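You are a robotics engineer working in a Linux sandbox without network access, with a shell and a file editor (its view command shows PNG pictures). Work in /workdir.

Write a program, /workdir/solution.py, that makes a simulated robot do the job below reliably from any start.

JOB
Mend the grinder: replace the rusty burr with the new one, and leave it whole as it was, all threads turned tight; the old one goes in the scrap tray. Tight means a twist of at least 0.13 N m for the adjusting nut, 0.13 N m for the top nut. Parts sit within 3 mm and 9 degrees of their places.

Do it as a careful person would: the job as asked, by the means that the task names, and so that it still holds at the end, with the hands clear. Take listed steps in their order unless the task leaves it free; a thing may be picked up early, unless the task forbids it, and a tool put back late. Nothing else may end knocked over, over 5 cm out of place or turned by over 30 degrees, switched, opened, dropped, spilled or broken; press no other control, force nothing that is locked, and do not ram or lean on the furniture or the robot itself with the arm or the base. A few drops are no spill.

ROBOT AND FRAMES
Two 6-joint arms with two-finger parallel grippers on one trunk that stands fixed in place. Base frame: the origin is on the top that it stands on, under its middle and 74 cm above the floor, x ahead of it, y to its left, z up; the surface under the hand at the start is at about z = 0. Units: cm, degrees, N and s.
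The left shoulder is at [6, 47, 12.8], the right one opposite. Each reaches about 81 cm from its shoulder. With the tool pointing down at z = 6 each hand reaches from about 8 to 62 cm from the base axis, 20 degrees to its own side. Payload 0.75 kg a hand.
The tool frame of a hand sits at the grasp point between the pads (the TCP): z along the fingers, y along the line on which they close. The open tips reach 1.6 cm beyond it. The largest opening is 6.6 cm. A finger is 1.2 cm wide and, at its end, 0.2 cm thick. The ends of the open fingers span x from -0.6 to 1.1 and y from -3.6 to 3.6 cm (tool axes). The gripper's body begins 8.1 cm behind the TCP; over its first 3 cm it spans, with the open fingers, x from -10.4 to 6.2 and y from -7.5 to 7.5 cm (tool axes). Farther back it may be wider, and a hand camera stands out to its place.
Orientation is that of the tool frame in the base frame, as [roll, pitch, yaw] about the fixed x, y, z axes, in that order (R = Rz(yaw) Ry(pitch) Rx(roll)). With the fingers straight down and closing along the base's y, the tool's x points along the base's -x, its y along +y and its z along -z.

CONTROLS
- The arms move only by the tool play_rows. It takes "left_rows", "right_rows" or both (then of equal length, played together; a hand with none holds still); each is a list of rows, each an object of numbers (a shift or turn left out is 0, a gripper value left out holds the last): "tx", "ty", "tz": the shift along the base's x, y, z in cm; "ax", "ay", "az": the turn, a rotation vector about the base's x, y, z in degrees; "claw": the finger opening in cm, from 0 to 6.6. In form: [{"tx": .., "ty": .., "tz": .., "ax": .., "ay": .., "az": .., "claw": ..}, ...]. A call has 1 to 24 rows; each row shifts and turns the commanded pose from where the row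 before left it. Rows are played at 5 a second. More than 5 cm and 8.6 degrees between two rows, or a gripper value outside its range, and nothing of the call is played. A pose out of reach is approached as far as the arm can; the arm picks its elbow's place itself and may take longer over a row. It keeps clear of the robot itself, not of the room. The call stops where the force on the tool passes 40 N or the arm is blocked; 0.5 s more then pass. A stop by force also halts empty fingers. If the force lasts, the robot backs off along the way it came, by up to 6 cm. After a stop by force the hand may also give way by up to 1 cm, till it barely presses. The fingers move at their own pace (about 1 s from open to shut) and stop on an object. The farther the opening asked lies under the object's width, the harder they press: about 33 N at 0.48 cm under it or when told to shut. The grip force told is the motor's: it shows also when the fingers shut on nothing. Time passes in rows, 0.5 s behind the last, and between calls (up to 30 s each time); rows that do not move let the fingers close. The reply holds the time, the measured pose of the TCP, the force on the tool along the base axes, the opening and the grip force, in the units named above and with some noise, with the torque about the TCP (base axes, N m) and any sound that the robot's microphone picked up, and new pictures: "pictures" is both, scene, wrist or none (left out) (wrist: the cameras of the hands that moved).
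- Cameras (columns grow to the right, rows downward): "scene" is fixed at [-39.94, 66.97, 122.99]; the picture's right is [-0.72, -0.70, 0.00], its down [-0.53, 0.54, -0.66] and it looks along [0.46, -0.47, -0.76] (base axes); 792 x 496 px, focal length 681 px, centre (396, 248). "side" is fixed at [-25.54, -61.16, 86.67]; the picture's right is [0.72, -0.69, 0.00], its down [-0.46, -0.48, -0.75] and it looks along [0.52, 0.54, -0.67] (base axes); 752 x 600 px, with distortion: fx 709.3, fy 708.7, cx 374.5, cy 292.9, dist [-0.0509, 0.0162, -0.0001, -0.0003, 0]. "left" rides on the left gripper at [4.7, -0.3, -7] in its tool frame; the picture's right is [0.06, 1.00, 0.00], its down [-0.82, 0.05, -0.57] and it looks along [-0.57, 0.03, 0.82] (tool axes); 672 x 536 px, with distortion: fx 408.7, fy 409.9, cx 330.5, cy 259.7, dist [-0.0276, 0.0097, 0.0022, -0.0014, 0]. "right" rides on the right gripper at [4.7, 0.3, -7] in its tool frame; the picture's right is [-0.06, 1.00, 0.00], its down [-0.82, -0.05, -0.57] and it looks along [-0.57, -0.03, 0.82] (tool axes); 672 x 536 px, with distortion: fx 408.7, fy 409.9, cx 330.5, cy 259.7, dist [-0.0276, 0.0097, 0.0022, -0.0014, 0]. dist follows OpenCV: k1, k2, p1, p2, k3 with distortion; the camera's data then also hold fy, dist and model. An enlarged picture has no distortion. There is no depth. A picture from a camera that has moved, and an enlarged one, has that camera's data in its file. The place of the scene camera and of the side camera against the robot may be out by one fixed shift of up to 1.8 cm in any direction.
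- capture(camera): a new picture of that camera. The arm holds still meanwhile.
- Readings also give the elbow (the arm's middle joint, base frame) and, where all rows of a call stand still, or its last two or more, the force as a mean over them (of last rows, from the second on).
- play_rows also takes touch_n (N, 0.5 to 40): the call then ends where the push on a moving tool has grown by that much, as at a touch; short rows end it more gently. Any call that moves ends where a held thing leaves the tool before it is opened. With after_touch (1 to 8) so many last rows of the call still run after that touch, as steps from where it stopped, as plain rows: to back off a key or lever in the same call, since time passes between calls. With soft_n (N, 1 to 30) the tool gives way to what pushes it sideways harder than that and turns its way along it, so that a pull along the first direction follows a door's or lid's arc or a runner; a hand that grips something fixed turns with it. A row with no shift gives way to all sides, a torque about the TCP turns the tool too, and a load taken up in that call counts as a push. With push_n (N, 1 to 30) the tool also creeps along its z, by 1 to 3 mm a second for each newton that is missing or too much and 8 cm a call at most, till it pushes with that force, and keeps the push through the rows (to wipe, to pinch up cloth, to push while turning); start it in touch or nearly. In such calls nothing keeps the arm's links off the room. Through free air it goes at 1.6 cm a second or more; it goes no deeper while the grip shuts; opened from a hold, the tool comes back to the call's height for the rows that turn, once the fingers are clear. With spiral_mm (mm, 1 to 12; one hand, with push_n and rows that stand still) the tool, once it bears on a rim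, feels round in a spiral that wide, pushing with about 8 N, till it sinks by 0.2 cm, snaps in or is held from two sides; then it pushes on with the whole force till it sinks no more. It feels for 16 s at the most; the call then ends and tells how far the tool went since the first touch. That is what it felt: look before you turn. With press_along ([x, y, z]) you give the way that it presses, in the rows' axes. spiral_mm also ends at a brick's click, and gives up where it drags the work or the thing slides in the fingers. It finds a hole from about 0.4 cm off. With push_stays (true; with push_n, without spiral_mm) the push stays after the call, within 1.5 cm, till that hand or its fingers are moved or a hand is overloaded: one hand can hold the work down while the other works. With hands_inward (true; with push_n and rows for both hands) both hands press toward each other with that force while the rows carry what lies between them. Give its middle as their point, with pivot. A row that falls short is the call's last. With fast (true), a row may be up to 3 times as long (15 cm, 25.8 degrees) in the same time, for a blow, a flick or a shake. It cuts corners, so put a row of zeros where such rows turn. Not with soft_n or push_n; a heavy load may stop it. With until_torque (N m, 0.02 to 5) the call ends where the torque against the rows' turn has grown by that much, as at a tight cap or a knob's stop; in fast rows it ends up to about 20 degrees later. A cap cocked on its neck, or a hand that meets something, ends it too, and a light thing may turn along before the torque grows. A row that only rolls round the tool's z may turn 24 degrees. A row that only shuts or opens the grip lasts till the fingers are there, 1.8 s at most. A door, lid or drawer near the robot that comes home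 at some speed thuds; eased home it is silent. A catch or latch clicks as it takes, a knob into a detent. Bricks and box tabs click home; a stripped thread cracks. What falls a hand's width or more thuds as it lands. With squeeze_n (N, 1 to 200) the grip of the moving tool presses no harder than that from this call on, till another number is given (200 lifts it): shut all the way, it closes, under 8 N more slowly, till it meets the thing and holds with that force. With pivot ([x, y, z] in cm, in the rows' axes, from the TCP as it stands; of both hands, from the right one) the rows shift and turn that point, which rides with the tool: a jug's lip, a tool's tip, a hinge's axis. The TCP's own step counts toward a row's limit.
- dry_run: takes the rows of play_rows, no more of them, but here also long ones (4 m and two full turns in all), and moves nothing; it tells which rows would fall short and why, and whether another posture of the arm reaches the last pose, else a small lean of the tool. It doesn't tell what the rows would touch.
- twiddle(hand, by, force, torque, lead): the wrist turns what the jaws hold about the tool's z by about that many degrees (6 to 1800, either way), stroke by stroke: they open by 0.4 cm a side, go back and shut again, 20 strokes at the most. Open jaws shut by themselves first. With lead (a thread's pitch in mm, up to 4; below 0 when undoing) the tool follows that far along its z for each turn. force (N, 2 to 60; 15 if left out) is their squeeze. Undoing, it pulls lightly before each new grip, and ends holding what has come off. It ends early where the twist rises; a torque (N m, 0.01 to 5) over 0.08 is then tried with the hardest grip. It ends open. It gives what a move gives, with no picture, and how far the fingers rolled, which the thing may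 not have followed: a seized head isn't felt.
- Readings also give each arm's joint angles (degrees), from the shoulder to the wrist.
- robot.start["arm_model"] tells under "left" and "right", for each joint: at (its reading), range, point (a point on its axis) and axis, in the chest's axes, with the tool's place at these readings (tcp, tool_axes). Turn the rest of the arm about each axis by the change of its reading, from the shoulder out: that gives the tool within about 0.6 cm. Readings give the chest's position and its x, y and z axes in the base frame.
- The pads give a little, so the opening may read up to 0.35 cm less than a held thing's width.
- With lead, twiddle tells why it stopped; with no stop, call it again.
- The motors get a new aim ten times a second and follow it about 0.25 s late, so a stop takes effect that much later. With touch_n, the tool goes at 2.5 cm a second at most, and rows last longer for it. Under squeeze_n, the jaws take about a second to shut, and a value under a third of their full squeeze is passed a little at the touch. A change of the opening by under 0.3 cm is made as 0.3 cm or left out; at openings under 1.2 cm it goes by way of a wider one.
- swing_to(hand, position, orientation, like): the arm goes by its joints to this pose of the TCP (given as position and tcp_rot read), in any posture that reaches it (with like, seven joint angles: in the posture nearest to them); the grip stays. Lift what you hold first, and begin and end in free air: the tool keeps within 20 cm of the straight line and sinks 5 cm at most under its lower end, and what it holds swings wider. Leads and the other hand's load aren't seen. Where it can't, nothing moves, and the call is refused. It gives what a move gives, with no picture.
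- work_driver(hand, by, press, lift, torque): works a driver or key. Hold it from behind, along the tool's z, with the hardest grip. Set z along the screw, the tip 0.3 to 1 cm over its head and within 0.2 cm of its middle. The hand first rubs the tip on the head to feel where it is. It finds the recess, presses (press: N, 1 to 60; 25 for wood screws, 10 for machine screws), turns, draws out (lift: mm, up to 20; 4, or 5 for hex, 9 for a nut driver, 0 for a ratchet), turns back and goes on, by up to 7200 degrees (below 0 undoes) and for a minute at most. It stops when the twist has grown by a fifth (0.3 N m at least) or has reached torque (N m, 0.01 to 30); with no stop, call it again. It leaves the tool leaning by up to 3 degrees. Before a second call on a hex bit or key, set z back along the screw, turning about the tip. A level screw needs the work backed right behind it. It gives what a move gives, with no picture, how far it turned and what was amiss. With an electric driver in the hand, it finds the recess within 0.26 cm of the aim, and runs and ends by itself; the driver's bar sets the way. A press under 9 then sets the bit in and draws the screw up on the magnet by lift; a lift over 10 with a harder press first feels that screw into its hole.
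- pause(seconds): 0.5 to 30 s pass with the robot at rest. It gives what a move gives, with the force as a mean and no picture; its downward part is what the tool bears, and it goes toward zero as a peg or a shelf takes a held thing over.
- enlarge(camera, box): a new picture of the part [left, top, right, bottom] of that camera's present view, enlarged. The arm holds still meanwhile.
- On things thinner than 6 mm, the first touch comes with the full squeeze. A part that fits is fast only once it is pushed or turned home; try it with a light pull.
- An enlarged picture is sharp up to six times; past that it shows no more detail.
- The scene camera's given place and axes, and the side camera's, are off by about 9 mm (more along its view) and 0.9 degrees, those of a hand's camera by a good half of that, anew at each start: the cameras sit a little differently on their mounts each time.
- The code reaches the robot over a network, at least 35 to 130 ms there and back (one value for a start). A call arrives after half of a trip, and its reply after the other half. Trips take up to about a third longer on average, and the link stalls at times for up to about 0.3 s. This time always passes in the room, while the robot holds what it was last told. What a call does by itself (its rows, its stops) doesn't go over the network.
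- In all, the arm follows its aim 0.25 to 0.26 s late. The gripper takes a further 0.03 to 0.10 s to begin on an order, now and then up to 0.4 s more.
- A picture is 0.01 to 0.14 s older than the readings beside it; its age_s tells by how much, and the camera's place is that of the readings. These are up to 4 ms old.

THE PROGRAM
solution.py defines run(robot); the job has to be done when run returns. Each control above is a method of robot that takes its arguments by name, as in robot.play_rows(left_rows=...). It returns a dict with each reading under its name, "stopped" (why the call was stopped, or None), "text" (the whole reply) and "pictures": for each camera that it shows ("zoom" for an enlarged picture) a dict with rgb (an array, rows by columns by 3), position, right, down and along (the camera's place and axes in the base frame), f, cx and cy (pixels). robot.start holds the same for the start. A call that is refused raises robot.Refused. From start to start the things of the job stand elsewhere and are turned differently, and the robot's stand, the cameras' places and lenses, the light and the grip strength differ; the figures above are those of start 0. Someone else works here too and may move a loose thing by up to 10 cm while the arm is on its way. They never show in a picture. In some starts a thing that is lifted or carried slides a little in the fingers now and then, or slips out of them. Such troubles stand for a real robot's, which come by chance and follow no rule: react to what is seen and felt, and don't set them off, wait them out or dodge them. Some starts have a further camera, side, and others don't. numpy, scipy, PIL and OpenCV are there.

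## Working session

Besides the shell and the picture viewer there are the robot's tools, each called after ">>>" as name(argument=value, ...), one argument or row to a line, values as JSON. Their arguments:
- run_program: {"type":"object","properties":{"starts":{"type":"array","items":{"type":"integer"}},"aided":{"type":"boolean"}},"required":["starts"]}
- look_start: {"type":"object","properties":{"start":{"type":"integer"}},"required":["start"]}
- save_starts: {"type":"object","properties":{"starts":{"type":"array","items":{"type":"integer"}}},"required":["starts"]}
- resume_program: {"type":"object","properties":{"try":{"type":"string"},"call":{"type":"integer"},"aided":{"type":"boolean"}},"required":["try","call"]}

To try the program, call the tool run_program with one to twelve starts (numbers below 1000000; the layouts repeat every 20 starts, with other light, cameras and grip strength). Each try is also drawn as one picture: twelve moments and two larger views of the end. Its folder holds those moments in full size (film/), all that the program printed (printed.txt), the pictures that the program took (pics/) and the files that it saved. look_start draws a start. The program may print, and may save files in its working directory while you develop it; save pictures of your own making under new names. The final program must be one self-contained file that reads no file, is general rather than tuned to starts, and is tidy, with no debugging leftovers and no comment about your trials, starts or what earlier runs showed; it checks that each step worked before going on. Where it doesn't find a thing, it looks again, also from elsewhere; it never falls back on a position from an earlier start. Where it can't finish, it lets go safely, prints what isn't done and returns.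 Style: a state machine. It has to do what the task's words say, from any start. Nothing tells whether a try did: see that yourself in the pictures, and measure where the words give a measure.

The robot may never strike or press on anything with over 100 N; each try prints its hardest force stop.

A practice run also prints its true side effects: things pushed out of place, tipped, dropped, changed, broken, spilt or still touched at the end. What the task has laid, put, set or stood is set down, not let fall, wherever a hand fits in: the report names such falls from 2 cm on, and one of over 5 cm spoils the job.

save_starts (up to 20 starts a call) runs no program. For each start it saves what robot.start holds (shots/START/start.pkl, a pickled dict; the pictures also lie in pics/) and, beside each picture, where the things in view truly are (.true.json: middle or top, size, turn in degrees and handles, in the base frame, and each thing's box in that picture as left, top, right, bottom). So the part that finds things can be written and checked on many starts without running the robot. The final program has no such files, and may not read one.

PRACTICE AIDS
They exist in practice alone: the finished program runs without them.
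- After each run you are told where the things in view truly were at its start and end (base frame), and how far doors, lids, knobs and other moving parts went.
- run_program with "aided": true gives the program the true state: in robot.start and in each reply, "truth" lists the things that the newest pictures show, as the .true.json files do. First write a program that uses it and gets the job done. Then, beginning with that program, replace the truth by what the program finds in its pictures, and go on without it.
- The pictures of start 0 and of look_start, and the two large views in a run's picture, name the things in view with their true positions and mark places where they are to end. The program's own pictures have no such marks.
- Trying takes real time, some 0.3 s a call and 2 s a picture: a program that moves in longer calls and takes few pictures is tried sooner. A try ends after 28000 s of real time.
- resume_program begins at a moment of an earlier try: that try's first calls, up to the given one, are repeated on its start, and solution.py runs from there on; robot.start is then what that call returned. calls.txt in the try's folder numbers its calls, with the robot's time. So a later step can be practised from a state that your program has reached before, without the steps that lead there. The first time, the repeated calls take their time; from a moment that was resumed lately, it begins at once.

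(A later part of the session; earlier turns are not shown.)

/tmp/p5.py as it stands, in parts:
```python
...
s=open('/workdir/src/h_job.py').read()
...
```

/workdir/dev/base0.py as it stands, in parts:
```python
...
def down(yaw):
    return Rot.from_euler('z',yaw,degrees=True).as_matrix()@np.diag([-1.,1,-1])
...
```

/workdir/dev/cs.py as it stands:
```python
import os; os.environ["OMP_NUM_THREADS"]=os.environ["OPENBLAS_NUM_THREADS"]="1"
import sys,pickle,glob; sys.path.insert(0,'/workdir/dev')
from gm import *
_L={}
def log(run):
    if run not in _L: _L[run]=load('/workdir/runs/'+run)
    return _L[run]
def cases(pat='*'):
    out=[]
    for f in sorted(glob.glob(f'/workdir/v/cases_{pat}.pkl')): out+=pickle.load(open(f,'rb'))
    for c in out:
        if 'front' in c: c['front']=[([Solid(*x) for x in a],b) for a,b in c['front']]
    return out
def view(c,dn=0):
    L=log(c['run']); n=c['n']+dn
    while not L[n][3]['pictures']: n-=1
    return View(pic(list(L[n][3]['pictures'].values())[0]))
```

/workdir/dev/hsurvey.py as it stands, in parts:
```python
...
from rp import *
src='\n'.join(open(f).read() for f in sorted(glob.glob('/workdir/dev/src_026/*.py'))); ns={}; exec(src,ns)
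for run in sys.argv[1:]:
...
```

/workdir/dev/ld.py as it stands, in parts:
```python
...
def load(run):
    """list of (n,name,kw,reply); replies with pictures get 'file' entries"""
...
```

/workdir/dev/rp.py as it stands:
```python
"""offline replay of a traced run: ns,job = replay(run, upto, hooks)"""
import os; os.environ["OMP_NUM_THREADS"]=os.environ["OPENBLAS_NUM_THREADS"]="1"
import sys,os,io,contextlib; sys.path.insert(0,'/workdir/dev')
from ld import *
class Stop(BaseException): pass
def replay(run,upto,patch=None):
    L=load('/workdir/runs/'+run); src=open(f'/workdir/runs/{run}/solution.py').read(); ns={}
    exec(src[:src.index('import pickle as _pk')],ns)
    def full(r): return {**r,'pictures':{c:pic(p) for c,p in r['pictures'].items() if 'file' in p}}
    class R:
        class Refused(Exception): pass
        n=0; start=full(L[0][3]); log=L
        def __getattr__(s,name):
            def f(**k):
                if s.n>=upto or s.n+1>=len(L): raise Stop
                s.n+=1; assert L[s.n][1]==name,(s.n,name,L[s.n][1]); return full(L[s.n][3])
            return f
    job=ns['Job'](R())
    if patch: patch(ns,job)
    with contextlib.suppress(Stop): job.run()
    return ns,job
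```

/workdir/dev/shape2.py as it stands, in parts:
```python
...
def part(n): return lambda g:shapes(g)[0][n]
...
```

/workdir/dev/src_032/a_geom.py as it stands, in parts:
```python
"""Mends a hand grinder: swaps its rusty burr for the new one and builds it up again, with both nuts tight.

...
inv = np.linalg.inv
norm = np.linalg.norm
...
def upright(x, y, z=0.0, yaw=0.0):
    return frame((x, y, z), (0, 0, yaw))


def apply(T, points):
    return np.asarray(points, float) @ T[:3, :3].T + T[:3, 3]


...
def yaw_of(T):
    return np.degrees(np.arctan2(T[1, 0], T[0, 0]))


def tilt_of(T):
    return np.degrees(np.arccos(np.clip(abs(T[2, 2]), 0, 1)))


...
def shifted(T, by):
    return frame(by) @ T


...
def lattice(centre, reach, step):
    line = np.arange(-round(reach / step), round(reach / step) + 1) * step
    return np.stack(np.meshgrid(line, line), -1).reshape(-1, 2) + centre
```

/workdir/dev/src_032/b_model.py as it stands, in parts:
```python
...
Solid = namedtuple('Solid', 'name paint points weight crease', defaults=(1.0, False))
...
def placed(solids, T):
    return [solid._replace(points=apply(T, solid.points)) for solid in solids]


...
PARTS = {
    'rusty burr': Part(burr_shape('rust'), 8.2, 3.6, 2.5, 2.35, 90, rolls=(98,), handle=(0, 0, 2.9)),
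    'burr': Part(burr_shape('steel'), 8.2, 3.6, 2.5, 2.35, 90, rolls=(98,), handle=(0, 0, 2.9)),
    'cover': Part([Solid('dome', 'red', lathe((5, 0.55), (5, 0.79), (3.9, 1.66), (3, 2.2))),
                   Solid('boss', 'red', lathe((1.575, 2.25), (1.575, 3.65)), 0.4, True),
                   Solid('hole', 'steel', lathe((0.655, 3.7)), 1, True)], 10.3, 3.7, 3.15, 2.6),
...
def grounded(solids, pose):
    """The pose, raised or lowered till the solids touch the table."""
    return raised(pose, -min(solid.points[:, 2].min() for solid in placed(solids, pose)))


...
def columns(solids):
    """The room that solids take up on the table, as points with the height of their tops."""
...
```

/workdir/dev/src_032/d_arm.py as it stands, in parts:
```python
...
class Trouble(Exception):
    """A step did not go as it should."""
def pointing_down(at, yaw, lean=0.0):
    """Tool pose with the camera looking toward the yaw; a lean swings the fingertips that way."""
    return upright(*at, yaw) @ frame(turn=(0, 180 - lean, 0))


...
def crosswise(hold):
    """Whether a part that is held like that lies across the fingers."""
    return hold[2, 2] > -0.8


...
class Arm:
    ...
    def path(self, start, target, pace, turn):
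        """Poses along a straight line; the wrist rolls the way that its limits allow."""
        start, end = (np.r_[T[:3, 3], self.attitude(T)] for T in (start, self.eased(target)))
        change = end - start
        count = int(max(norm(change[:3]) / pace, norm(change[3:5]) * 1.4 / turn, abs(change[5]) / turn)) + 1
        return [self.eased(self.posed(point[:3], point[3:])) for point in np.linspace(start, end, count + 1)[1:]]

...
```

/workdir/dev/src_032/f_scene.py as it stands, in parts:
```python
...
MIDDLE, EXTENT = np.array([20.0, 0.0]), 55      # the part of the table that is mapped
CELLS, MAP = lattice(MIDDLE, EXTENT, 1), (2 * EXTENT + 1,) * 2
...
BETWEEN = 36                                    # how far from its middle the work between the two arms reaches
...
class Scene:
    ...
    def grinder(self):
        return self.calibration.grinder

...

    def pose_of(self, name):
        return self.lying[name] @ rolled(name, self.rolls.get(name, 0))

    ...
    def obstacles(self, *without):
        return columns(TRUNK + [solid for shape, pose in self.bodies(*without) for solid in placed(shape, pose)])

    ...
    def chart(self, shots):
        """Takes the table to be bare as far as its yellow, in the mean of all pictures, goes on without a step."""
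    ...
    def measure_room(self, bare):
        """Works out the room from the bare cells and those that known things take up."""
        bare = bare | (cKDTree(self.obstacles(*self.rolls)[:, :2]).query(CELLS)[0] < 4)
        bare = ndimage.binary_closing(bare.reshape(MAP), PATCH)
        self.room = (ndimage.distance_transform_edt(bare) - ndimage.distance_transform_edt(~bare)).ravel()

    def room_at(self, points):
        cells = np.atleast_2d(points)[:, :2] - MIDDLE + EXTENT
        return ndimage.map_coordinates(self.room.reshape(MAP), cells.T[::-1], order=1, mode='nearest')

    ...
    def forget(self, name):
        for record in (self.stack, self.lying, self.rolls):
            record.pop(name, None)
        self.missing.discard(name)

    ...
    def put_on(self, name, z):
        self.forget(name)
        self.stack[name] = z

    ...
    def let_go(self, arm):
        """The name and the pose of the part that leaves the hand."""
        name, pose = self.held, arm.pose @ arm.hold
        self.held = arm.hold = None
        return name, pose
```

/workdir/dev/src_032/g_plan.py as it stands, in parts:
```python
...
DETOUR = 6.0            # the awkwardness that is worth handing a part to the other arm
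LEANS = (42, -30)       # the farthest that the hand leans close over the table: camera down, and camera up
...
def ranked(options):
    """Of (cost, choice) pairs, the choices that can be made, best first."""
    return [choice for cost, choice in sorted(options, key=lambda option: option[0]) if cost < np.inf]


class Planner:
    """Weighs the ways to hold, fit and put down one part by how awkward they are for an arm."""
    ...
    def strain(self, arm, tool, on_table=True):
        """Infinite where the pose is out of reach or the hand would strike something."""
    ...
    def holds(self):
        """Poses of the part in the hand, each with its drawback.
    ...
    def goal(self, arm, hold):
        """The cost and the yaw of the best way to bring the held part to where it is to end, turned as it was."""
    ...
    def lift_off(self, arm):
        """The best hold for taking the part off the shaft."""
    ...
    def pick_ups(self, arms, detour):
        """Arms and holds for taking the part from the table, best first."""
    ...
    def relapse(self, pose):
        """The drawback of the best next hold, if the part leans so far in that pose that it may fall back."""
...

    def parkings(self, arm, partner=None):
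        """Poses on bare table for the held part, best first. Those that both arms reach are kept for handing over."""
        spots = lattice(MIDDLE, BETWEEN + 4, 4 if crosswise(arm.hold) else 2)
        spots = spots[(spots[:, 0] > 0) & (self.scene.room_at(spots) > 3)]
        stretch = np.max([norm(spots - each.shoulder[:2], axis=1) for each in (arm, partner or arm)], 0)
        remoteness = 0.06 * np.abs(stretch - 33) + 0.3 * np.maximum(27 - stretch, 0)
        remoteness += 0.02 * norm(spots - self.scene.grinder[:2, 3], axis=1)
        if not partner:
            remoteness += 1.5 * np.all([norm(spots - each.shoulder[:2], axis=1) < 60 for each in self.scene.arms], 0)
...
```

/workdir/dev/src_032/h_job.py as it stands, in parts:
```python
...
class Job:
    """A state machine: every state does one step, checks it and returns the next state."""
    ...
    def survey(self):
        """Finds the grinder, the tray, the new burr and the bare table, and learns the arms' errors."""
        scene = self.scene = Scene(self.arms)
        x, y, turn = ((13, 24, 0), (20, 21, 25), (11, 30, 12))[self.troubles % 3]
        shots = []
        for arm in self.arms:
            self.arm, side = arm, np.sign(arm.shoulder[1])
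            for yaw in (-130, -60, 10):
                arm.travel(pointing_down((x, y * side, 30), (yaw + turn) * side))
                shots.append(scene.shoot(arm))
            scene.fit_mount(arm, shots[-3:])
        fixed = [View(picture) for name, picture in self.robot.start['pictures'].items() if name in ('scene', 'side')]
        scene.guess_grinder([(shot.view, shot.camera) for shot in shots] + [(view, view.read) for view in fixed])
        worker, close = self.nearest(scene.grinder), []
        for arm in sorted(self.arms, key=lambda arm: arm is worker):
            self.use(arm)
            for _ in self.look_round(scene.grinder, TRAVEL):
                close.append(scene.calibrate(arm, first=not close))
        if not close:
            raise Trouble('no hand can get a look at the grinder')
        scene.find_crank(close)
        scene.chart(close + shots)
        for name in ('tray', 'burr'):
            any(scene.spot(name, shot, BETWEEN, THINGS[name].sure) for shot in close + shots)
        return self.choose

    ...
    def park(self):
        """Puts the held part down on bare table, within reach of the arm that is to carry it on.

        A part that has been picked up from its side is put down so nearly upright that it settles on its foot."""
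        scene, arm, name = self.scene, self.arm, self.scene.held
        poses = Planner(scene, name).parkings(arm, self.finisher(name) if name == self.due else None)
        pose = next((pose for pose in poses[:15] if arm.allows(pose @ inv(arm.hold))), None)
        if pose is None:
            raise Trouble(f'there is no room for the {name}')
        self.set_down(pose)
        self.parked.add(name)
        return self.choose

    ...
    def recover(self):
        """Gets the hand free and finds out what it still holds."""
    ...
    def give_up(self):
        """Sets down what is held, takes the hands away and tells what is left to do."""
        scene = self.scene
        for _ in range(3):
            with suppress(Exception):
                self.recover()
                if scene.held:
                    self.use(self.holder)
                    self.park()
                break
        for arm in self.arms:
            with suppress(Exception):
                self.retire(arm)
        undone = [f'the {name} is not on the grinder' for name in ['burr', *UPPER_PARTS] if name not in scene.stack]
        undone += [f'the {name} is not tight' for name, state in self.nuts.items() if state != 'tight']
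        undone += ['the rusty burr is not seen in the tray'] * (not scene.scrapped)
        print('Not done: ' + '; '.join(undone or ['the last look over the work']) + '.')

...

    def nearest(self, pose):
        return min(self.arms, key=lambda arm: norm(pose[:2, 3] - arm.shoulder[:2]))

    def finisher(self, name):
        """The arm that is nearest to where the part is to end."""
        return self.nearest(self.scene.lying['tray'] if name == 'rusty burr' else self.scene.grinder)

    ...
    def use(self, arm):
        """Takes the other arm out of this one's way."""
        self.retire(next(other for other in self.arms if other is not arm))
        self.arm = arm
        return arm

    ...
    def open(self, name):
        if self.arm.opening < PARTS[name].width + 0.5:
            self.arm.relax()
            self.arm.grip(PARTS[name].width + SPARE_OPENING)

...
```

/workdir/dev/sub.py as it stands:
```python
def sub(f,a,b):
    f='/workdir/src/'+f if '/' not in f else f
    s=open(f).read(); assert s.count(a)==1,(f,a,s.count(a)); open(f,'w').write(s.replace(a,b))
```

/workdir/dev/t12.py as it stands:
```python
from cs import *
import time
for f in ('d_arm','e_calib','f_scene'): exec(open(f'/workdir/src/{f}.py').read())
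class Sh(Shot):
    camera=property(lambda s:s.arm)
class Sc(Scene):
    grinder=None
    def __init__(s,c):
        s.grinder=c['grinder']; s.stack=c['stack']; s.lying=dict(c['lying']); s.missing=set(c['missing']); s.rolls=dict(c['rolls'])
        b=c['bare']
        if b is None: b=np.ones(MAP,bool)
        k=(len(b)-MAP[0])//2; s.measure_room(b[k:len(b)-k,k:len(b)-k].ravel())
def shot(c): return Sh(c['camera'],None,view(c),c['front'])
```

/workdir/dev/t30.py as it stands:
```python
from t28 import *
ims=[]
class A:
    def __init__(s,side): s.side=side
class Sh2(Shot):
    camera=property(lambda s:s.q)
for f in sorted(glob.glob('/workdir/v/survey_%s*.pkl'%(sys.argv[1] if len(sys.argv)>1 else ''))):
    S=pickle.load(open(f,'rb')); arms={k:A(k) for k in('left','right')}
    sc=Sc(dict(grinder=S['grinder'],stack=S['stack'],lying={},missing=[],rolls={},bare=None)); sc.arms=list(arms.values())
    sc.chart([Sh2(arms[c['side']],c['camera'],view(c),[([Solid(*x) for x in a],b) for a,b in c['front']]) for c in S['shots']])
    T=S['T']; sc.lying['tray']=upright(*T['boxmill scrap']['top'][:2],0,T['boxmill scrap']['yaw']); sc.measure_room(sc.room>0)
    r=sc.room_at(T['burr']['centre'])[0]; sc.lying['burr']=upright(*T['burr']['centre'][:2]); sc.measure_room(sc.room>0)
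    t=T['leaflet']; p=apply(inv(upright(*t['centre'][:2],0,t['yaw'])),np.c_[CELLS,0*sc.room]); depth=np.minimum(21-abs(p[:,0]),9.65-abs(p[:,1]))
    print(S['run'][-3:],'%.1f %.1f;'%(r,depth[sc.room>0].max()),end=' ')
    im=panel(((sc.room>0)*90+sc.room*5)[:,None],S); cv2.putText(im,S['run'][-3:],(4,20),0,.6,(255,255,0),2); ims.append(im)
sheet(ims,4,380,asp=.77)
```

View /workdir/runs/032_start700/film.png

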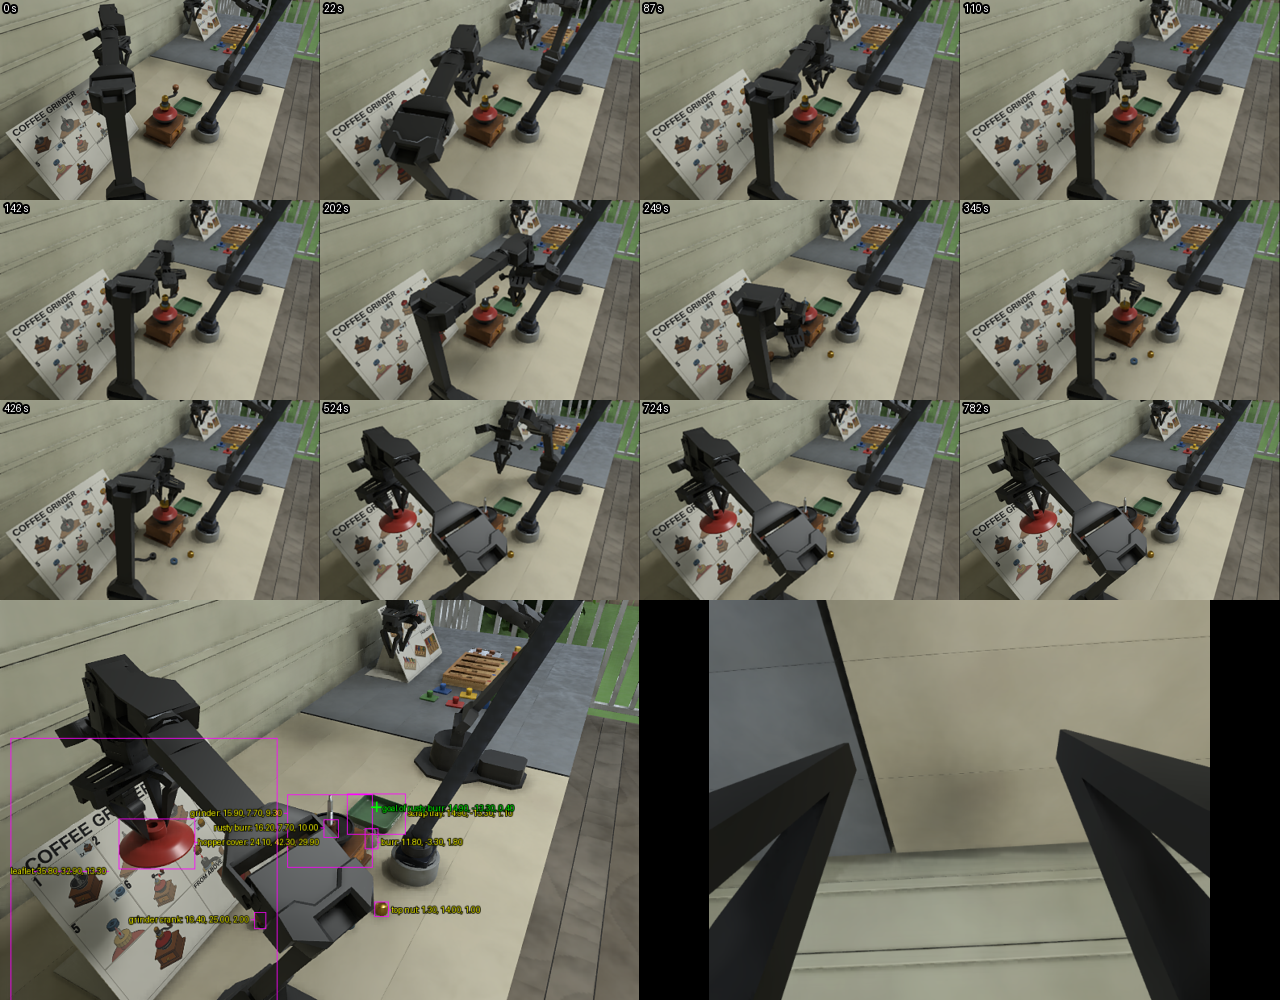

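```bash
cd /workdir && cat dev/t28.py | head -40; sed -i 's#dev/src_026#dev/src_032#' dev/hsurvey.py; (timeout 500 python dev/hsurvey.py 032_start700 029_start400 032_start712 > /tmp/h1.txt 2>&1 & timeout 500 python dev/hsurvey.py 029_start300 031_start609 031_start607 > /tmp/h2.txt 2>&1; wait); tail -n 4 /tmp/h1.txt /tmp/h2.txt; ls v/survey_*
```

```text
from t12 import *
D=pickle.load(open('/workdir/v/cells.pkl','rb'))
def offs(d):
    o=[]
    for side in('left','right'):
        rec=[r for r in d['rec'] if r[0]==side]; col=np.concatenate([r[2] for r in rec]); m=np.median(col[likeness(col,'black')<.35],0)
        o+=[(r[1],r[2]-m,r[2]) for r in rec]
    return o
def panel(a,d,S=3):
    im=cv2.resize(np.ascontiguousarray(a.reshape(*MAP,-1)*np.ones(3)).clip(0,255).astype(np.uint8),None,fx=S,fy=S,interpolation=0)
    px=lambda p:((np.array(p)-MIDDLE+EXTENT+.5)*S).astype(np.int32)
    t=d['T'].get('leaflet')
    if t: cv2.polylines(im,[px(apply(upright(*t['centre'][:2],0,t['yaw']),[(21*a,9.65*b,0) for a,b in((1,1),(1,-1),(-1,-1),(-1,1))])[:,:2])],True,(255,0,0),1)
    cv2.circle(im,tuple(px(d['grinder'][:2,3]).tolist()),7*S,(255,120,0),1)
    return np.ascontiguousarray(im.transpose(1,0,2)[::-1,::-1][:85*S])
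if __name__=='__main__':
    ims=[]
    for run,d in D.items():
        n=np.zeros(len(CELLS)); s=np.zeros((len(CELLS),3))
        for cells,off,col in offs(d):
            k=likeness(col,'black')<.35; n[cells[k]]+=1; s[cells[k]]+=off[k]
        m=s/np.maximum(n,1)[:,None]
        im=panel((128+np.c_[m[:,1]*1000,m[:,0]*100,-m[:,2]*1000])*(n>0)[:,None],d); cv2.putText(im,run[-3:],(4,20),0,.6,(255,255,0),2); ims.append(im)
    sheet(ims,5,333,asp=.77)
==> /tmp/h1.txt <==
032_start700 ok
029_start400 ok
032_start712 ok

==> /tmp/h2.txt <==
029_start300 ok
031_start609 ok
031_start607 ok
v/survey_025_start105.pkl
v/survey_025_start106.pkl
v/survey_025_start111.pkl
v/survey_025_start112.pkl
v/survey_025_start115.pkl
v/survey_025_start116.pkl
v/survey_026_start202.pkl
v/survey_026_start203.pkl
v/survey_026_start205.pkl
v/survey_026_start206.pkl
v/survey_026_start210.pkl
v/survey_026_start211.pkl
v/survey_026_start212.pkl
v/survey_026_start215.pkl
v/survey_026_start216.pkl
v/survey_026_start217.pkl
v/survey_026_start218.pkl
v/survey_026_start219.pkl
v/survey_027_start300.pkl
v/survey_027_start301.pkl
v/survey_027_start304.pkl
v/survey_027_start307.pkl
v/survey_027_start308.pkl
v/survey_027_start309.pkl
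v/survey_027_start313.pkl
v/survey_027_start314.pkl
v/survey_029_start300.pkl
v/survey_029_start400.pkl
v/survey_031_start607.pkl
v/survey_031_start609.pkl
v/survey_032_start700.pkl
v/survey_032_start712.pkl
```

```bash
cd /workdir && grep -n "class Sc" -A12 dev/t12.py; head -5 dev/t12.py; cd dev && python t30.py '0[23][912]_' 2>&1 | tail -3
```

```text
6:class Sc(Scene):
7-    grinder=None
8-    def __init__(s,c):
9-        s.grinder=c['grinder']; s.stack=c['stack']; s.lying=dict(c['lying']); s.missing=set(c['missing']); s.rolls=dict(c['rolls'])
10-        b=c['bare']
11-        if b is None: b=np.ones(MAP,bool)
12-        k=(len(b)-MAP[0])//2; s.measure_room(b[k:len(b)-k,k:len(b)-k].ravel())
13-def shot(c): return Sh(c['camera'],None,view(c),c['front'])
from cs import *
import time
for f in ('d_arm','e_calib','f_scene'): exec(open(f'/workdir/src/{f}.py').read())
class Sh(Shot):
    camera=property(lambda s:s.arm)
300 18.2 1.0; 400 21.6 0.8; 607 -1.0 0.4; 609 14.3 0.5; 700 21.6 0.9; 712 23.2 0.4; 
```

View /workdir/v/a.jpg

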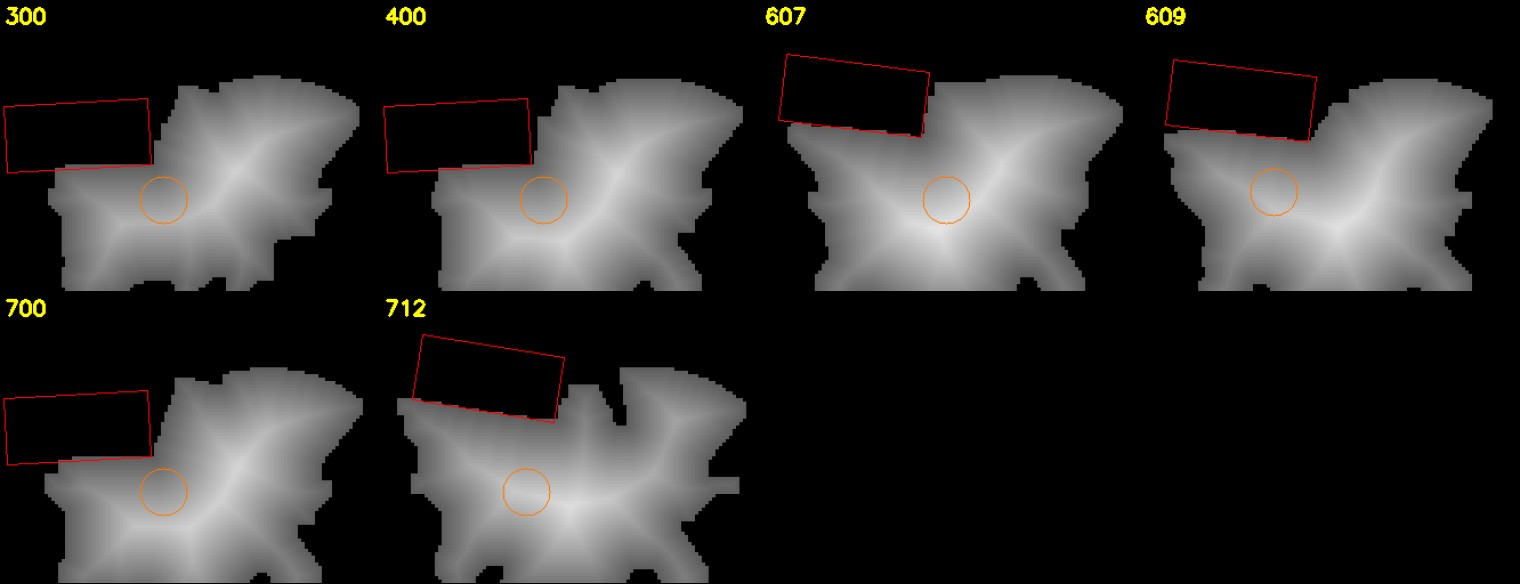

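```bash
cd /workdir && cat dev/cs.py | head -20; cat > dev/t47.py <<'P'
# cache bare maps of all harvested surveys -> v/maps.pkl
from t28 import *
class A:
    def __init__(s,side): s.side=side
class Sh2(Shot):
    camera=property(lambda s:s.q)
out={}
for f in sorted(glob.glob('/workdir/v/survey_*.pkl')):
    S=pickle.load(open(f,'rb')); arms={k:A(k) for k in('left','right')}
    sc=Sc(dict(grinder=S['grinder'],stack=S['stack'],lying={},missing=[],rolls={},bare=None)); sc.arms=list(arms.values())
    sc.chart([Sh2(arms[c['side']],c['camera'],view(c),[([Solid(*x) for x in a],b) for a,b in c['front']]) for c in S['shots']])
    T=S['T']; sc.lying['tray']=upright(*T['boxmill scrap']['top'][:2],0,T['boxmill scrap']['yaw']); sc.measure_room(sc.room>0)
    sc.lying['burr']=upright(*T['burr']['centre'][:2]); sc.measure_room(sc.room>0)
    out[int(S['run'][-3:])%20]=dict(run=S['run'],grinder=S['grinder'],stack=S['stack'],lying=sc.lying,missing=[],rolls={},bare=(sc.room>0).reshape(MAP),T=T)
pickle.dump(out,open('/workdir/v/maps.pkl','wb')); print(sorted(out))
P
cat > dev/t48.py <<'P'
# planner-level dry run of the whole job: python t48.py jitter reps layouts...
from t28 import *
for f in ('g_plan','h_job'): exec(open(f'/workdir/src/{f}.py').read())
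M=pickle.load(open('/workdir/v/maps.pkl','rb'))
L0=load('/workdir/runs/032_start700')[0][3]
class R: start={**L0,'pictures':{c:pic(p) for c,p in L0['pictures'].items() if 'file' in p}}
def trial(k,seed,jit):
    rng=np.random.default_rng(seed); c=dict(M[k]); c['stack']=dict(c['stack']); c['lying']=dict(c['lying'])
    for _ in range(200):
        g=shifted(M[k]['grinder']@upright(0,0,0,rng.normal()*5*jit),(*rng.normal(size=2)*jit*.6,0))
        ly={n:shifted(T,(*rng.normal(size=2)*jit,0)) for n,T in M[k]['lying'].items()}
        d=lambda a,b:norm((a-b)[:2,3])
        c['grinder'],c['lying']=g,ly
        if d(g,ly['tray'])>17 and d(g,ly['burr'])>11.5 and d(ly['tray'],ly['burr'])>10 and norm(ly['burr'][:2,3])>8 and Sc(c).room_at(g[:3,3])[0]>9: break
    job=Job(R); sc=job.scene=Sc(c); sc.arms=job.arms; sc.held=None; sc.mishaps=[]; log=[]
    def park(arm,name):
        t0=time.time(); pl=Planner(sc,name); poses=pl.parkings(arm,job.finisher(name) if name==job.due else None)
        if not poses: raise Trouble('no room for '+name)
        p=poses[0]; gap=min(cKDTree(sc.obstacles()[:,:2]).query(apply(p,columns(PARTS[name].shape))[:,:2])[0].min(),sc.room_at(apply(p,columns(PARTS[name].shape))).min())
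        log.append('%s(%d,%d g%.1f s%.1f %.0fs)'%(name[:3],*p[:2,3],gap,pl.strain(arm,p@inv(arm.hold)),time.time()-t0))
        sc.let_go(arm); sc.lying[name]=shifted(p,(*rng.normal(size=2)*.4,0)); sc.measure_room(sc.room>0); job.parked.add(name)
    try:
        for step in range(40):
            if 'rusty burr' in sc.stack:
                name=sc.top; arm=job.nearest(sc.grinder); hold=Planner(sc,name).lift_off(arm)
            elif job.due:
                name=job.due; pl=Planner(sc,name)
                o=pl.pick_ups(job.arms,np.inf)*(name in job.parked) or pl.pick_ups(job.arms,DETOUR)
                if not o: raise Trouble('cannot pick '+name)
                arm,hold=o[0]
            else: return True,log,sc
            sc.held,arm.hold=name,hold; sc.forget(name)
            limit=np.inf if name in job.parked or arm is job.finisher(name) else DETOUR
            if name!=job.due or Planner(sc,name).goal(arm,hold)[0]>=limit: park(arm,name)
            elif name=='rusty burr': sc.let_go(arm); sc.lying[name]=sc.lying['tray']
            else: sc.let_go(arm); sc.put_on(name,PARTS[name].seat)
        raise Trouble('loop')
    except Trouble as e: return False,log[:9]+['FAIL '+str(e)],sc
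if __name__=='__main__':
    jit,reps=float(sys.argv[1]),int(sys.argv[2])
    for k in map(int,sys.argv[3:]):
        for seed in range(reps):
            ok,log,sc=trial(k,seed,jit); print(k,seed,' '.join(log),flush=True)
P
cd dev && python t47.py && (timeout 400 python t48.py 0.4 8 0 > /tmp/p1.txt 2>&1 & timeout 400 python t48.py 3 8 0 > /tmp/p2.txt 2>&1; wait); cat /tmp/p1.txt /tmp/p2.txt
```

```text
import os; os.environ["OMP_NUM_THREADS"]=os.environ["OPENBLAS_NUM_THREADS"]="1"
import sys,pickle,glob; sys.path.insert(0,'/workdir/dev')
from gm import *
_L={}
def log(run):
    if run not in _L: _L[run]=load('/workdir/runs/'+run)
    return _L[run]
def cases(pat='*'):
    out=[]
    for f in sorted(glob.glob(f'/workdir/v/cases_{pat}.pkl')): out+=pickle.load(open(f,'rb'))
    for c in out:
        if 'front' in c: c['front']=[([Solid(*x) for x in a],b) for a,b in c['front']]
    return out
def view(c,dn=0):
    L=log(c['run']); n=c['n']+dn
    while not L[n][3]['pictures']: n-=1
    return View(pic(list(L[n][3]['pictures'].values())[0]))Traceback (most recent call last):
  File "/workdir/dev/t47.py", line 11, in <module>
    sc.chart([Sh2(arms[c['side']],c['camera'],view(c),[([Solid(*x) for x in a],b) for a,b in c['front']]) for c in S['shots']])
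                                              ~~~~^^^
  File "/workdir/dev/cs.py", line 17, in view
    return View(pic(list(L[n][3]['pictures'].values())[0]))
                ~~~^^^^^^^^^^^^^^^^^^^^^^^^^^^^^^^^^^^^^^^
  File "/workdir/dev/ld.py", line 23, in pic
    q=dict(p); q['rgb']=cv2.imread(p['file'])[:,:,::-1].copy(); return q
                                   ~^^^^^^^^
KeyError: 'file'
cat: /tmp/p1.txt: No such file or directory
cat: /tmp/p2.txt: No such file or directory
```

```bash
cd /workdir && for r in 025_start105 026_start202 027_start301 029_start400 030_start512 031_start602 032_start700; do echo -n "$r $(ls runs/$r/pics 2>/dev/null | wc -l); "; done; df -h /workdir | tail -1; rm v/survey_025_* v/survey_026_* v/survey_027_*; (timeout 550 python dev/hsurvey.py 032_start701 032_start703 032_start704 032_start705 032_start708 032_start710 032_start714 > /tmp/h1.txt 2>&1 & timeout 550 python dev/hsurvey.py 032_start717 032_start719 031_start602 031_start606 031_start611 031_start615 029_start413  > /tmp/h2.txt 2>&1; wait); cat /tmp/h1.txt /tmp/h2.txt | tr '\n' ' '
```

```text
025_start105 0; 026_start202 0; 027_start301 374; 029_start400 352; 030_start512 352; 031_start602 384; 032_start700 228; /dev/vda        252G  6.7G   75G   9% /
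032_start701 ok 032_start703 ok 032_start704 ok 032_start705 ok 032_start708 ok 032_start710 ok 032_start714 ok 032_start717 ok 032_start719 ok 031_start602 ok 031_start606 ok 031_start611 ok 031_start615 ok 029_start413 ok 
```

```bash
cd /workdir && timeout 100 python dev/hsurvey.py 027_start318; cd dev && python t47.py && (timeout 400 python t48.py 0.4 8 0 > /tmp/p1.txt 2>&1 & timeout 400 python t48.py 3 8 0 > /tmp/p2.txt 2>&1; wait); cat /tmp/p1.txt /tmp/p2.txt
```

```text
027_start318 ok
[0, 1, 2, 3, 4, 5, 6, 7, 8, 9, 10, 11, 12, 13, 14, 15, 17, 18, 19]
0 0 top(2,14 g7.2 s0.2 0s) cra(20,24 g6.7 s0.6 0s) col(2,20 g3.7 s0.0 0s) adj(28,-4 g4.8 s0.0 1s) cov(38,-2 g3.3 s10.6 1s) rus(30,4 g3.3 s3.0 1s)
0 1 top(2,14 g7.2 s0.2 0s) cra(20,24 g6.7 s0.6 0s) col(4,20 g3.6 s0.1 0s) adj(28,-4 g4.7 s0.1 1s) cov(38,-2 g3.2 s10.6 1s) rus(30,4 g3.5 s3.0 1s)
0 2 top(2,14 g7.2 s0.2 0s) cra(20,24 g6.7 s0.6 0s) col(4,20 g3.7 s0.0 0s) adj(30,-6 g7.4 s0.5 1s) FAIL no room for cover
0 3 top(2,14 g7.1 s0.2 0s) cra(20,24 g6.7 s0.6 0s) col(2,20 g3.6 s0.0 0s) adj(28,-4 g5.4 s0.0 1s) cov(38,-2 g3.1 s10.6 1s) rus(30,4 g3.7 s3.0 1s)
0 4 top(2,14 g7.3 s0.2 0s) cra(20,24 g6.7 s0.6 0s) col(2,20 g4.0 s0.0 0s) adj(28,-4 g5.0 s0.0 1s) cov(38,-2 g3.0 s10.6 1s) rus(20,-4 g3.2 s0.2 1s)
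0 5 top(2,14 g7.7 s0.2 0s) cra(20,24 g6.7 s0.6 0s) col(4,20 g4.3 s0.1 0s) adj(30,-4 g6.4 s0.2 1s) FAIL no room for cover
0 6 top(2,14 g7.0 s0.2 0s) cra(20,24 g6.7 s0.6 0s) col(6,20 g4.3 s0.4 0s) adj(28,-4 g4.8 s0.0 1s) cov(38,-2 g3.5 s10.6 1s) rus(18,-4 g3.2 s1.5 1s)
0 7 top(2,14 g7.4 s0.2 0s) cra(20,24 g6.7 s0.6 0s) col(4,20 g3.7 s0.0 0s) adj(28,-6 g6.2 s0.3 1s) cov(36,0 g3.3 s9.1 1s) FAIL no room for rusty burr
0 0 top(4,20 g6.9 s0.0 0s) cra(20,26 g6.7 s0.6 0s) col(2,14 g3.7 s1.7 1s) adj(28,-2 g5.2 s0.0 1s) FAIL no room for cover
0 1 top(4,16 g7.3 s0.0 0s) cra(20,24 g6.7 s0.6 0s) col(2,22 g3.2 s0.0 0s) adj(32,-2 g6.7 s0.3 1s) cov(18,32 g3.1 s0.3 1s) rus(22,-6 g3.7 s0.0 1s)
0 2 top(2,16 g7.5 s0.1 0s) cra(18,22 g7.0 s0.5 0s) col(2,24 g5.4 s0.0 0s) adj(20,28 g3.1 s0.3 1s) cov(32,-4 g3.8 s1.9 1s) rus(6,-10 g3.1 s1.7 1s)
0 3 top(2,20 g6.2 s0.1 0s) cra(20,28 g5.9 s0.7 1s) col(26,0 g6.6 s0.0 1s) adj(18,0 g4.8 s0.1 1s) cov(36,0 g3.2 s9.1 1s) rus(28,-6 g3.0 s0.4 1s)
0 4 top(2,14 g7.2 s0.1 0s) cra(2,22 g6.1 s0.3 0s) col(18,26 g7.5 s0.3 0s) adj(28,-4 g7.3 s0.0 1s) FAIL no room for cover
0 5 top(4,16 g7.5 s0.0 0s) cra(20,26 g6.3 s0.6 0s) col(2,22 g4.4 s0.0 0s) adj(30,-2 g6.2 s0.0 1s) FAIL no room for cover
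0 6 top(2,18 g7.6 s0.0 0s) cra(12,22 g6.5 s0.6 0s) col(26,-4 g7.1 s0.0 1s) adj(6,24 g3.3 s0.4 1s) cov(36,0 g3.3 s9.1 1s) rus(18,-6 g4.0 s0.0 1s)
0 7 top(2,14 g7.8 s0.2 0s) cra(20,22 g6.6 s0.6 0s) col(4,20 g3.7 s0.0 0s) adj(30,-4 g5.5 s0.2 1s) cov(18,32 g3.5 s0.3 1s) rus(22,-6 g4.1 s0.0 1s)
```

```bash
cd /workdir && python - <<'P'
import sys; sys.path.insert(0,'dev')
from sub import sub
s=open('src/g_plan.py').read()
a=s.index('    def parkings(')
s=s[:a]+'''    def kept_free(self, arm):
        """The room that is kept for the cover, which is the largest part and the last to be put down."""
        if 'cover' not in self.scene.stack or self.name == 'cover':
            return []
        cover = Planner(self.scene, 'cover')
        return [columns(placed(cover.part.shape, pose)) for pose in cover.parkings(arm, cover.lift_off(arm))[:1]]

    def parkings(self, arm, hold, partner=None):
        """Poses on bare table for the part, best first. Those that both arms reach are kept for handing over."""
        scene = self.scene
        spots = lattice(MIDDLE, BETWEEN + 4, 4 if crosswise(hold) else 2)
        spots = spots[(spots[:, 0] > -5) & (scene.room_at(spots) > 3)]
        stretch = np.max([norm(spots - each.shoulder[:2], axis=1) for each in (arm, partner or arm)], 0)
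        remoteness = 0.06 * np.abs(stretch - 33) + 0.3 * np.maximum(27 - stretch, 0)
        remoteness += 0.02 * norm(spots - scene.grinder[:2, 3], axis=1) + 0.5 * np.maximum(2 - spots[:, 0], 0)
        if not partner:
            remoteness += 1.5 * np.all([norm(spots - each.shoulder[:2], axis=1) < 60 for each in scene.arms], 0)
        stance = np.eye(4)
        if crosswise(hold):
            tipped = [pointing_down((0, 0, 0), 0, lean) @ hold for lean in LEANS]
            stance = grounded(self.part.shape, max(tipped, key=lambda pose: pose[2, 2]))
        others = cKDTree(np.concatenate([scene.obstacles(), *self.kept_free(scene.nearest(scene.grinder))])[:, :2])
        foot, upright_holds = columns(self.part.shape), [each for each, _ in self.holds() if tilt_of(each) < 1][::2]
        options = []
        for k in np.argsort(remoteness):
            if len(options) > 8 and remoteness[k] > min(cost for cost, _ in options):
                break
            here = []
            for yaw in range(0, 360, 45):
                pose = upright(*spots[k], 0, yaw) @ stance
                taken = apply(pose, foot)
                gap = min(others.query(taken[:, :2])[0].min(), scene.room_at(taken).min())
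                cost = self.strain(arm, pose @ inv(hold)) if gap > 1.6 else np.inf
                crowding = 0.3 * max(0, 7 - gap) + 2 * max(0, 3 - gap)
                here += [(cost + crowding + self.relapse(pose), pose)] if cost < np.inf else []
            cost, pose = min(here, key=lambda option: option[0], default=(np.inf, None))
            if partner and cost < np.inf:
                cost += min(self.strain(partner, upright(*pose[:2, 3], 0, yaw_of(pose)) @ inv(each))
                            for each in upright_holds)
            options += [(cost + remoteness[k], pose)] if cost < np.inf else []
        return ranked(options)
'''
s=s.replace('''    def kept_free(self, arm):''','''    def kept_free(self):''').replace("cover = Planner(self.scene, 'cover')\n","cover, arm = Planner(self.scene, 'cover'), self.scene.nearest(self.scene.grinder)\n").replace("self.kept_free(scene.nearest(scene.grinder))","self.kept_free()")
open('src/g_plan.py','w').write(s)
sub('h_job.py','''    def nearest(self, pose):
        return min(self.arms, key=lambda arm: norm(pose[:2, 3] - arm.shoulder[:2]))

''','')
sub('f_scene.py','''    def pose_of(self, name):''','''    def nearest(self, pose):
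        return min(self.arms, key=lambda arm: norm(pose[:2, 3] - arm.shoulder[:2]))

    def pose_of(self, name):''')
sub('h_job.py',"return self.nearest(self.scene.lying","return self.scene.nearest(self.scene.lying")
s=open('src/h_job.py').read().replace('self.nearest(','scene.nearest('); open('src/h_job.py','w').write(s)
sub('h_job.py',".parkings(arm, self.finisher",".parkings(arm, arm.hold, self.finisher")
sub('/workdir/dev/t48.py',"pl.parkings(arm,","pl.parkings(arm,arm.hold,"); sub('/workdir/dev/t48.py',"job.nearest","sc.nearest")
P
grep -n "scene.nearest" src/h_job.py | cut -c1-140; cd dev; (timeout 500 python t48.py 0.4 6 0 > /tmp/p1.txt 2>&1 & timeout 500 python t48.py 3 10 0 > /tmp/p2.txt 2>&1; wait); cat /tmp/p1.txt /tmp/p2.txt; python - <<'P'
from tt import load
print(load('032_start700')[0][3]['arm_model']['left']['range'])
P
```

```text
74:        worker, close = scene.nearest(scene.grinder), []
118:            arm = self.use(scene.nearest(upright(*place)))
128:        arm = self.use(scene.nearest(scene.lying['tray']))
156:        arm = self.use(scene.nearest(scene.grinder))
342:        arm = self.use(min(self.arms, key=lambda arm: (arm.hold is not None, arm is not scene.nearest(scene.grinder))))
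381:        return self.scene.nearest(self.scene.lying['tray'] if name == 'rusty burr' else self.scene.grinder)
409:        for arm, hold in Planner(scene, 'crank').knob_holds(scene.nearest(scene.grinder)):
451:        arm = self.use(scene.nearest(scene.grinder))
0 0 top(20,24 g6.8 s0.5 1s) cra(14,22 g4.1 s1.3 1s) col(28,-4 g5.5 s0.0 2s) adj(20,30 g3.0 s0.7 2s) cov(2,18 g4.2 s0.0 0s) rus(22,-4 g3.0 s0.1 2s)
0 1 top(20,24 g6.8 s0.5 1s) cra(28,-4 g5.5 s0.0 2s) col(14,22 g3.6 s0.7 1s) adj(20,30 g2.5 s0.7 2s) cov(2,20 g5.2 s0.0 0s) rus(22,-4 g2.8 s0.2 2s)
0 2 top(20,22 g6.8 s0.5 1s) cra(12,22 g3.4 s0.6 1s) col(28,-4 g5.3 s0.1 2s) adj(8,26 g2.6 s0.7 2s) cov(2,16 g3.6 s0.0 0s) rus(22,-4 g2.9 s0.1 2s)
0 3 top(20,24 g6.8 s0.5 1s) cra(28,-4 g6.2 s0.0 1s) col(12,24 g5.0 s0.1 1s) adj(20,30 g2.9 s0.7 2s) cov(2,20 g4.6 s0.0 0s) rus(22,-4 g3.1 s0.0 2s)
0 4 top(20,24 g6.8 s0.5 1s) cra(12,24 g3.8 s0.6 1s) col(28,-4 g5.7 s0.0 2s) adj(4,26 g4.9 s0.7 1s) cov(2,14 g3.7 s0.2 0s) rus(22,-4 g3.4 s0.0 1s)
0 5 top(20,24 g6.8 s0.5 1s) cra(12,24 g3.9 s0.6 1s) col(30,-4 g7.0 s0.2 1s) adj(4,26 g5.0 s0.7 1s) cov(2,14 g3.9 s0.2 0s) rus(24,-6 g2.9 s0.1 1s)
0 0 top(20,26 g6.8 s0.2 1s) cra(14,22 g4.6 s1.4 1s) col(28,-2 g5.9 s0.0 2s) adj(22,32 g3.0 s1.9 2s) cov(2,20 g3.5 s0.0 0s) rus(20,-4 g2.5 s0.1 2s)
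0 1 top(20,24 g6.8 s0.4 1s) cra(32,-2 g7.5 s0.2 1s) col(14,22 g3.8 s0.5 1s) adj(22,-6 g3.3 s0.3 2s) cov(2,16 g5.5 s0.0 0s) rus(30,2 g2.6 s0.7 2s)
0 2 top(16,22 g7.6 s0.3 1s) cra(20,28 g3.6 s0.7 1s) col(30,-4 g5.8 s0.5 2s) adj(24,-4 g2.6 s1.7 2s) cov(2,20 g6.1 s0.0 0s) rus(6,-10 g3.1 s1.7 2s)
0 3 top(20,28 g6.8 s0.6 1s) cra(26,0 g6.7 s0.0 1s) col(18,0 g5.5 s0.1 1s) adj(2,26 g6.9 s0.7 2s) cov(0,16 g3.8 s0.0 0s) rus(24,-6 g3.0 s0.1 2s)
0 4 top(18,26 g7.7 s0.3 1s) cra(28,-2 g6.7 s0.0 1s) col(20,-4 g5.2 s0.0 2s) adj(8,24 g4.4 s0.5 1s) cov(2,14 g3.4 s0.1 0s) rus(8,-10 g2.7 s0.4 2s)
0 5 top(20,26 g6.8 s0.4 1s) cra(30,-2 g7.0 s0.0 1s) col(18,-4 g6.3 s0.0 1s) adj(10,-6 g3.4 s0.2 2s) cov(2,20 g6.6 s0.0 0s) rus(24,-4 g3.1 s0.0 1s)
0 6 top(20,26 g6.8 s0.2 1s) cra(14,22 g4.8 s1.2 1s) col(26,-4 g7.1 s0.0 1s) adj(18,-6 g3.6 s0.0 1s) cov(2,20 g4.7 s0.0 0s) rus(32,0 g3.8 s2.2 2s)
0 7 top(16,22 g7.1 s0.4 1s) cra(30,-4 g6.3 s0.2 1s) col(20,28 g4.5 s0.4 1s) adj(22,-6 g3.8 s0.4 2s) cov(2,20 g5.9 s0.0 0s) rus(14,-6 g2.2 s0.1 2s)
0 8 top(16,22 g7.6 s0.0 1s) cra(28,-2 g7.6 s0.0 1s) col(22,18 g4.5 s1.8 1s) adj(20,28 g3.4 s0.3 1s) cov(2,20 g6.4 s0.0 0s) rus(22,-6 g3.5 s0.0 1s)
0 9 top(20,26 g6.8 s0.2 1s) cra(20,-6 g7.0 s0.0 1s) col(14,22 g4.8 s1.0 1s) adj(28,-2 g5.0 s0.0 1s) cov(2,22 g4.5 s0.0 0s) rus(16,-10 g2.1 s0.7 2s)
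[[-175.0, 175.0], [-104.0, 70.0], [0.0, 0.0], [2.0, 178.0], [-175.0, 175.0], [-105.0, 126.0], [-175.0, 175.0]]
```

```bash
cd /workdir && python - <<'P'
import sys; sys.path.insert(0,'dev')
from sub import sub
sub('h_job.py','''        """Sets down what is held, takes the hands away and tells what is left to do."""''','''        """Sets down what is held, or else puts it back on the shaft, and tells what is left to do."""''')
sub('h_job.py','''        for _ in range(3):
            with suppress(Exception):
                self.recover()
                if scene.held:
                    self.use(self.holder)
                    self.park()
                break
''','''        for put_away in (self.park, self.park, self.fit_on, self.park):
            with suppress(Exception):
                self.recover()
                if not scene.held:
                    break
                self.use(self.holder)
                put_away()
''')
P
cd dev; (timeout 570 python t48.py 0.4 1 1 2 3 4 5 6 7 8 9 10 11 12 13 14 15 17 18 19 > /tmp/p1.txt 2>&1 & timeout 570 python t48.py 3 3 1 2 3 4 5 6 7 8 9 10 11 12 13 14 15 17 18 19 > /tmp/p2.txt 2>&1; wait); cat /tmp/p1.txt; wc -l /tmp/p2.txt; grep -E "FAIL|g1\.| s[4-9]\.| s[1-9][0-9]" /tmp/p2.txt
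```

```text
1 0 top(34,28 g7.8 s0.0 1s) cra(26,28 g5.9 s0.4 1s) col(38,36 g6.4 s0.7 1s) adj(30,34 g4.3 s0.2 1s) cov(8,16 g6.6 s0.0 0s) rus(16,0 g8.9 s0.0 0s)
2 0 top(16,16 g8.1 s0.0 0s) cra(6,14 g6.4 s0.1 1s) col(20,24 g6.4 s0.0 1s) adj(10,20 g4.3 s0.0 1s) cov(34,30 g8.2 s0.0 0s) rus(12,-8 g7.5 s0.0 2s)
3 0 top(12,14 g7.9 s0.0 1s) cra(4,20 g7.2 s0.1 1s) col(14,22 g5.8 s0.0 1s) adj(38,40 g8.1 s0.3 1s) cov(28,30 g6.4 s0.0 0s) rus(14,0 g6.1 s0.0 1s)
4 0 top(28,28 g7.7 s0.1 1s) cra(38,4 g7.8 s0.2 1s) col(14,24 g6.8 s0.4 1s) adj(30,34 g3.2 s0.5 1s) cov(2,16 g5.4 s0.0 0s) rus(28,-2 g6.7 s0.0 1s)
5 0 top(6,16 g8.7 s0.0 1s) cra(10,22 g3.8 s0.4 1s) col(20,26 g5.7 s0.4 1s) adj(0,14 g3.3 s0.4 1s) cov(32,28 g5.9 s0.1 0s) rus(14,-2 g6.8 s0.0 1s)
6 0 top(10,14 g7.6 s0.0 0s) cra(2,18 g6.4 s0.1 1s) col(20,20 g7.3 s0.1 1s) adj(12,22 g5.1 s0.0 1s) cov(32,26 g7.4 s0.0 0s) rus(12,-6 g6.7 s0.0 1s) bur(12,-6 g6.7 s0.0 1s)
7 0 top(8,14 g7.5 s0.1 0s) cra(2,20 g6.4 s0.1 1s) col(12,20 g4.6 s0.0 1s) adj(28,12 g6.0 s0.4 1s) cov(26,26 g7.0 s0.0 0s) rus(34,-2 g6.9 s0.2 1s)
8 0 top(20,-24 g6.7 s0.0 2s) cra(48,-20 g6.9 s0.0 2s) col(42,-34 g7.3 s0.1 1s) adj(36,-30 g2.9 s0.6 2s) cov(10,-14 g7.3 s1.4 1s)
9 0 top(28,30 g8.2 s0.5 1s) cra(14,0 g7.6 s0.0 1s) col(30,38 g5.8 s0.8 1s) adj(26,2 g6.4 s0.0 1s) cov(2,14 g3.4 s0.1 0s) rus(22,-6 g4.7 s0.0 1s)
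10 0 top(18,16 g7.3 s0.0 0s) cra(6,14 g7.5 s0.1 0s) col(20,24 g5.8 s0.0 1s) adj(12,20 g4.4 s0.0 1s) cov(34,28 g8.0 s0.0 0s) rus(14,-2 g7.1 s0.0 0s)
11 0 top(10,14 g8.1 s0.0 0s) cra(2,18 g6.4 s0.1 1s) col(20,24 g5.8 s0.0 1s) adj(42,16 g7.8 s0.0 1s) cov(34,28 g7.7 s0.0 0s) rus(20,-6 g6.5 s0.0 1s)
12 0 top(2,14 g6.3 s0.5 1s) cra(30,22 g4.7 s0.1 1s) col(4,24 g6.8 s0.1 1s) adj(20,28 g4.9 s0.2 1s) cov(32,34 g5.2 s0.2 0s) rus(30,2 g6.3 s0.0 2s)
13 0 top(42,-26 g6.8 s0.1 2s) cra(2,-20 g5.1 s0.6 1s) col(42,-36 g6.9 s0.6 2s) adj(40,-20 g2.9 s0.1 2s) cov(30,-8 g4.0 s0.0 0s)
14 0 top(6,14 g6.5 s0.3 1s) cra(8,22 g5.1 s0.8 1s) col(34,22 g5.2 s0.9 2s) adj(34,8 g4.3 s1.4 2s) cov(32,32 g4.8 s0.0 0s)
15 0 top(12,14 g7.3 s0.0 1s) cra(6,20 g6.4 s0.1 1s) col(18,22 g7.2 s0.2 1s) adj(24,28 g5.7 s0.1 1s) cov(38,36 g7.0 s0.0 0s) rus(16,0 g9.3 s0.0 0s) bur(16,0 g9.3 s0.0 0s)
17 0 top(2,14 g7.4 s0.1 0s) cra(38,16 g8.0 s0.1 1s) col(6,22 g6.4 s0.0 1s) adj(38,38 g6.9 s0.5 1s) cov(32,26 g5.3 s0.0 0s) rus(28,0 g7.1 s0.0 1s)
18 0 top(18,16 g7.3 s0.0 0s) cra(6,14 g7.5 s0.1 0s) col(20,24 g5.8 s0.0 1s) adj(12,20 g4.4 s0.0 1s) cov(32,28 g6.6 s0.0 0s) rus(14,0 g5.2 s0.0 1s)
19 0 top(4,14 g7.3 s0.1 1s) cra(34,10 g7.3 s0.0 1s) col(34,34 g7.6 s0.3 1s) adj(12,22 g7.0 s0.0 1s) cov(26,22 g6.7 s0.0 0s) rus(32,-2 g6.5 s0.0 2s)
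43 /tmp/p2.txt
```

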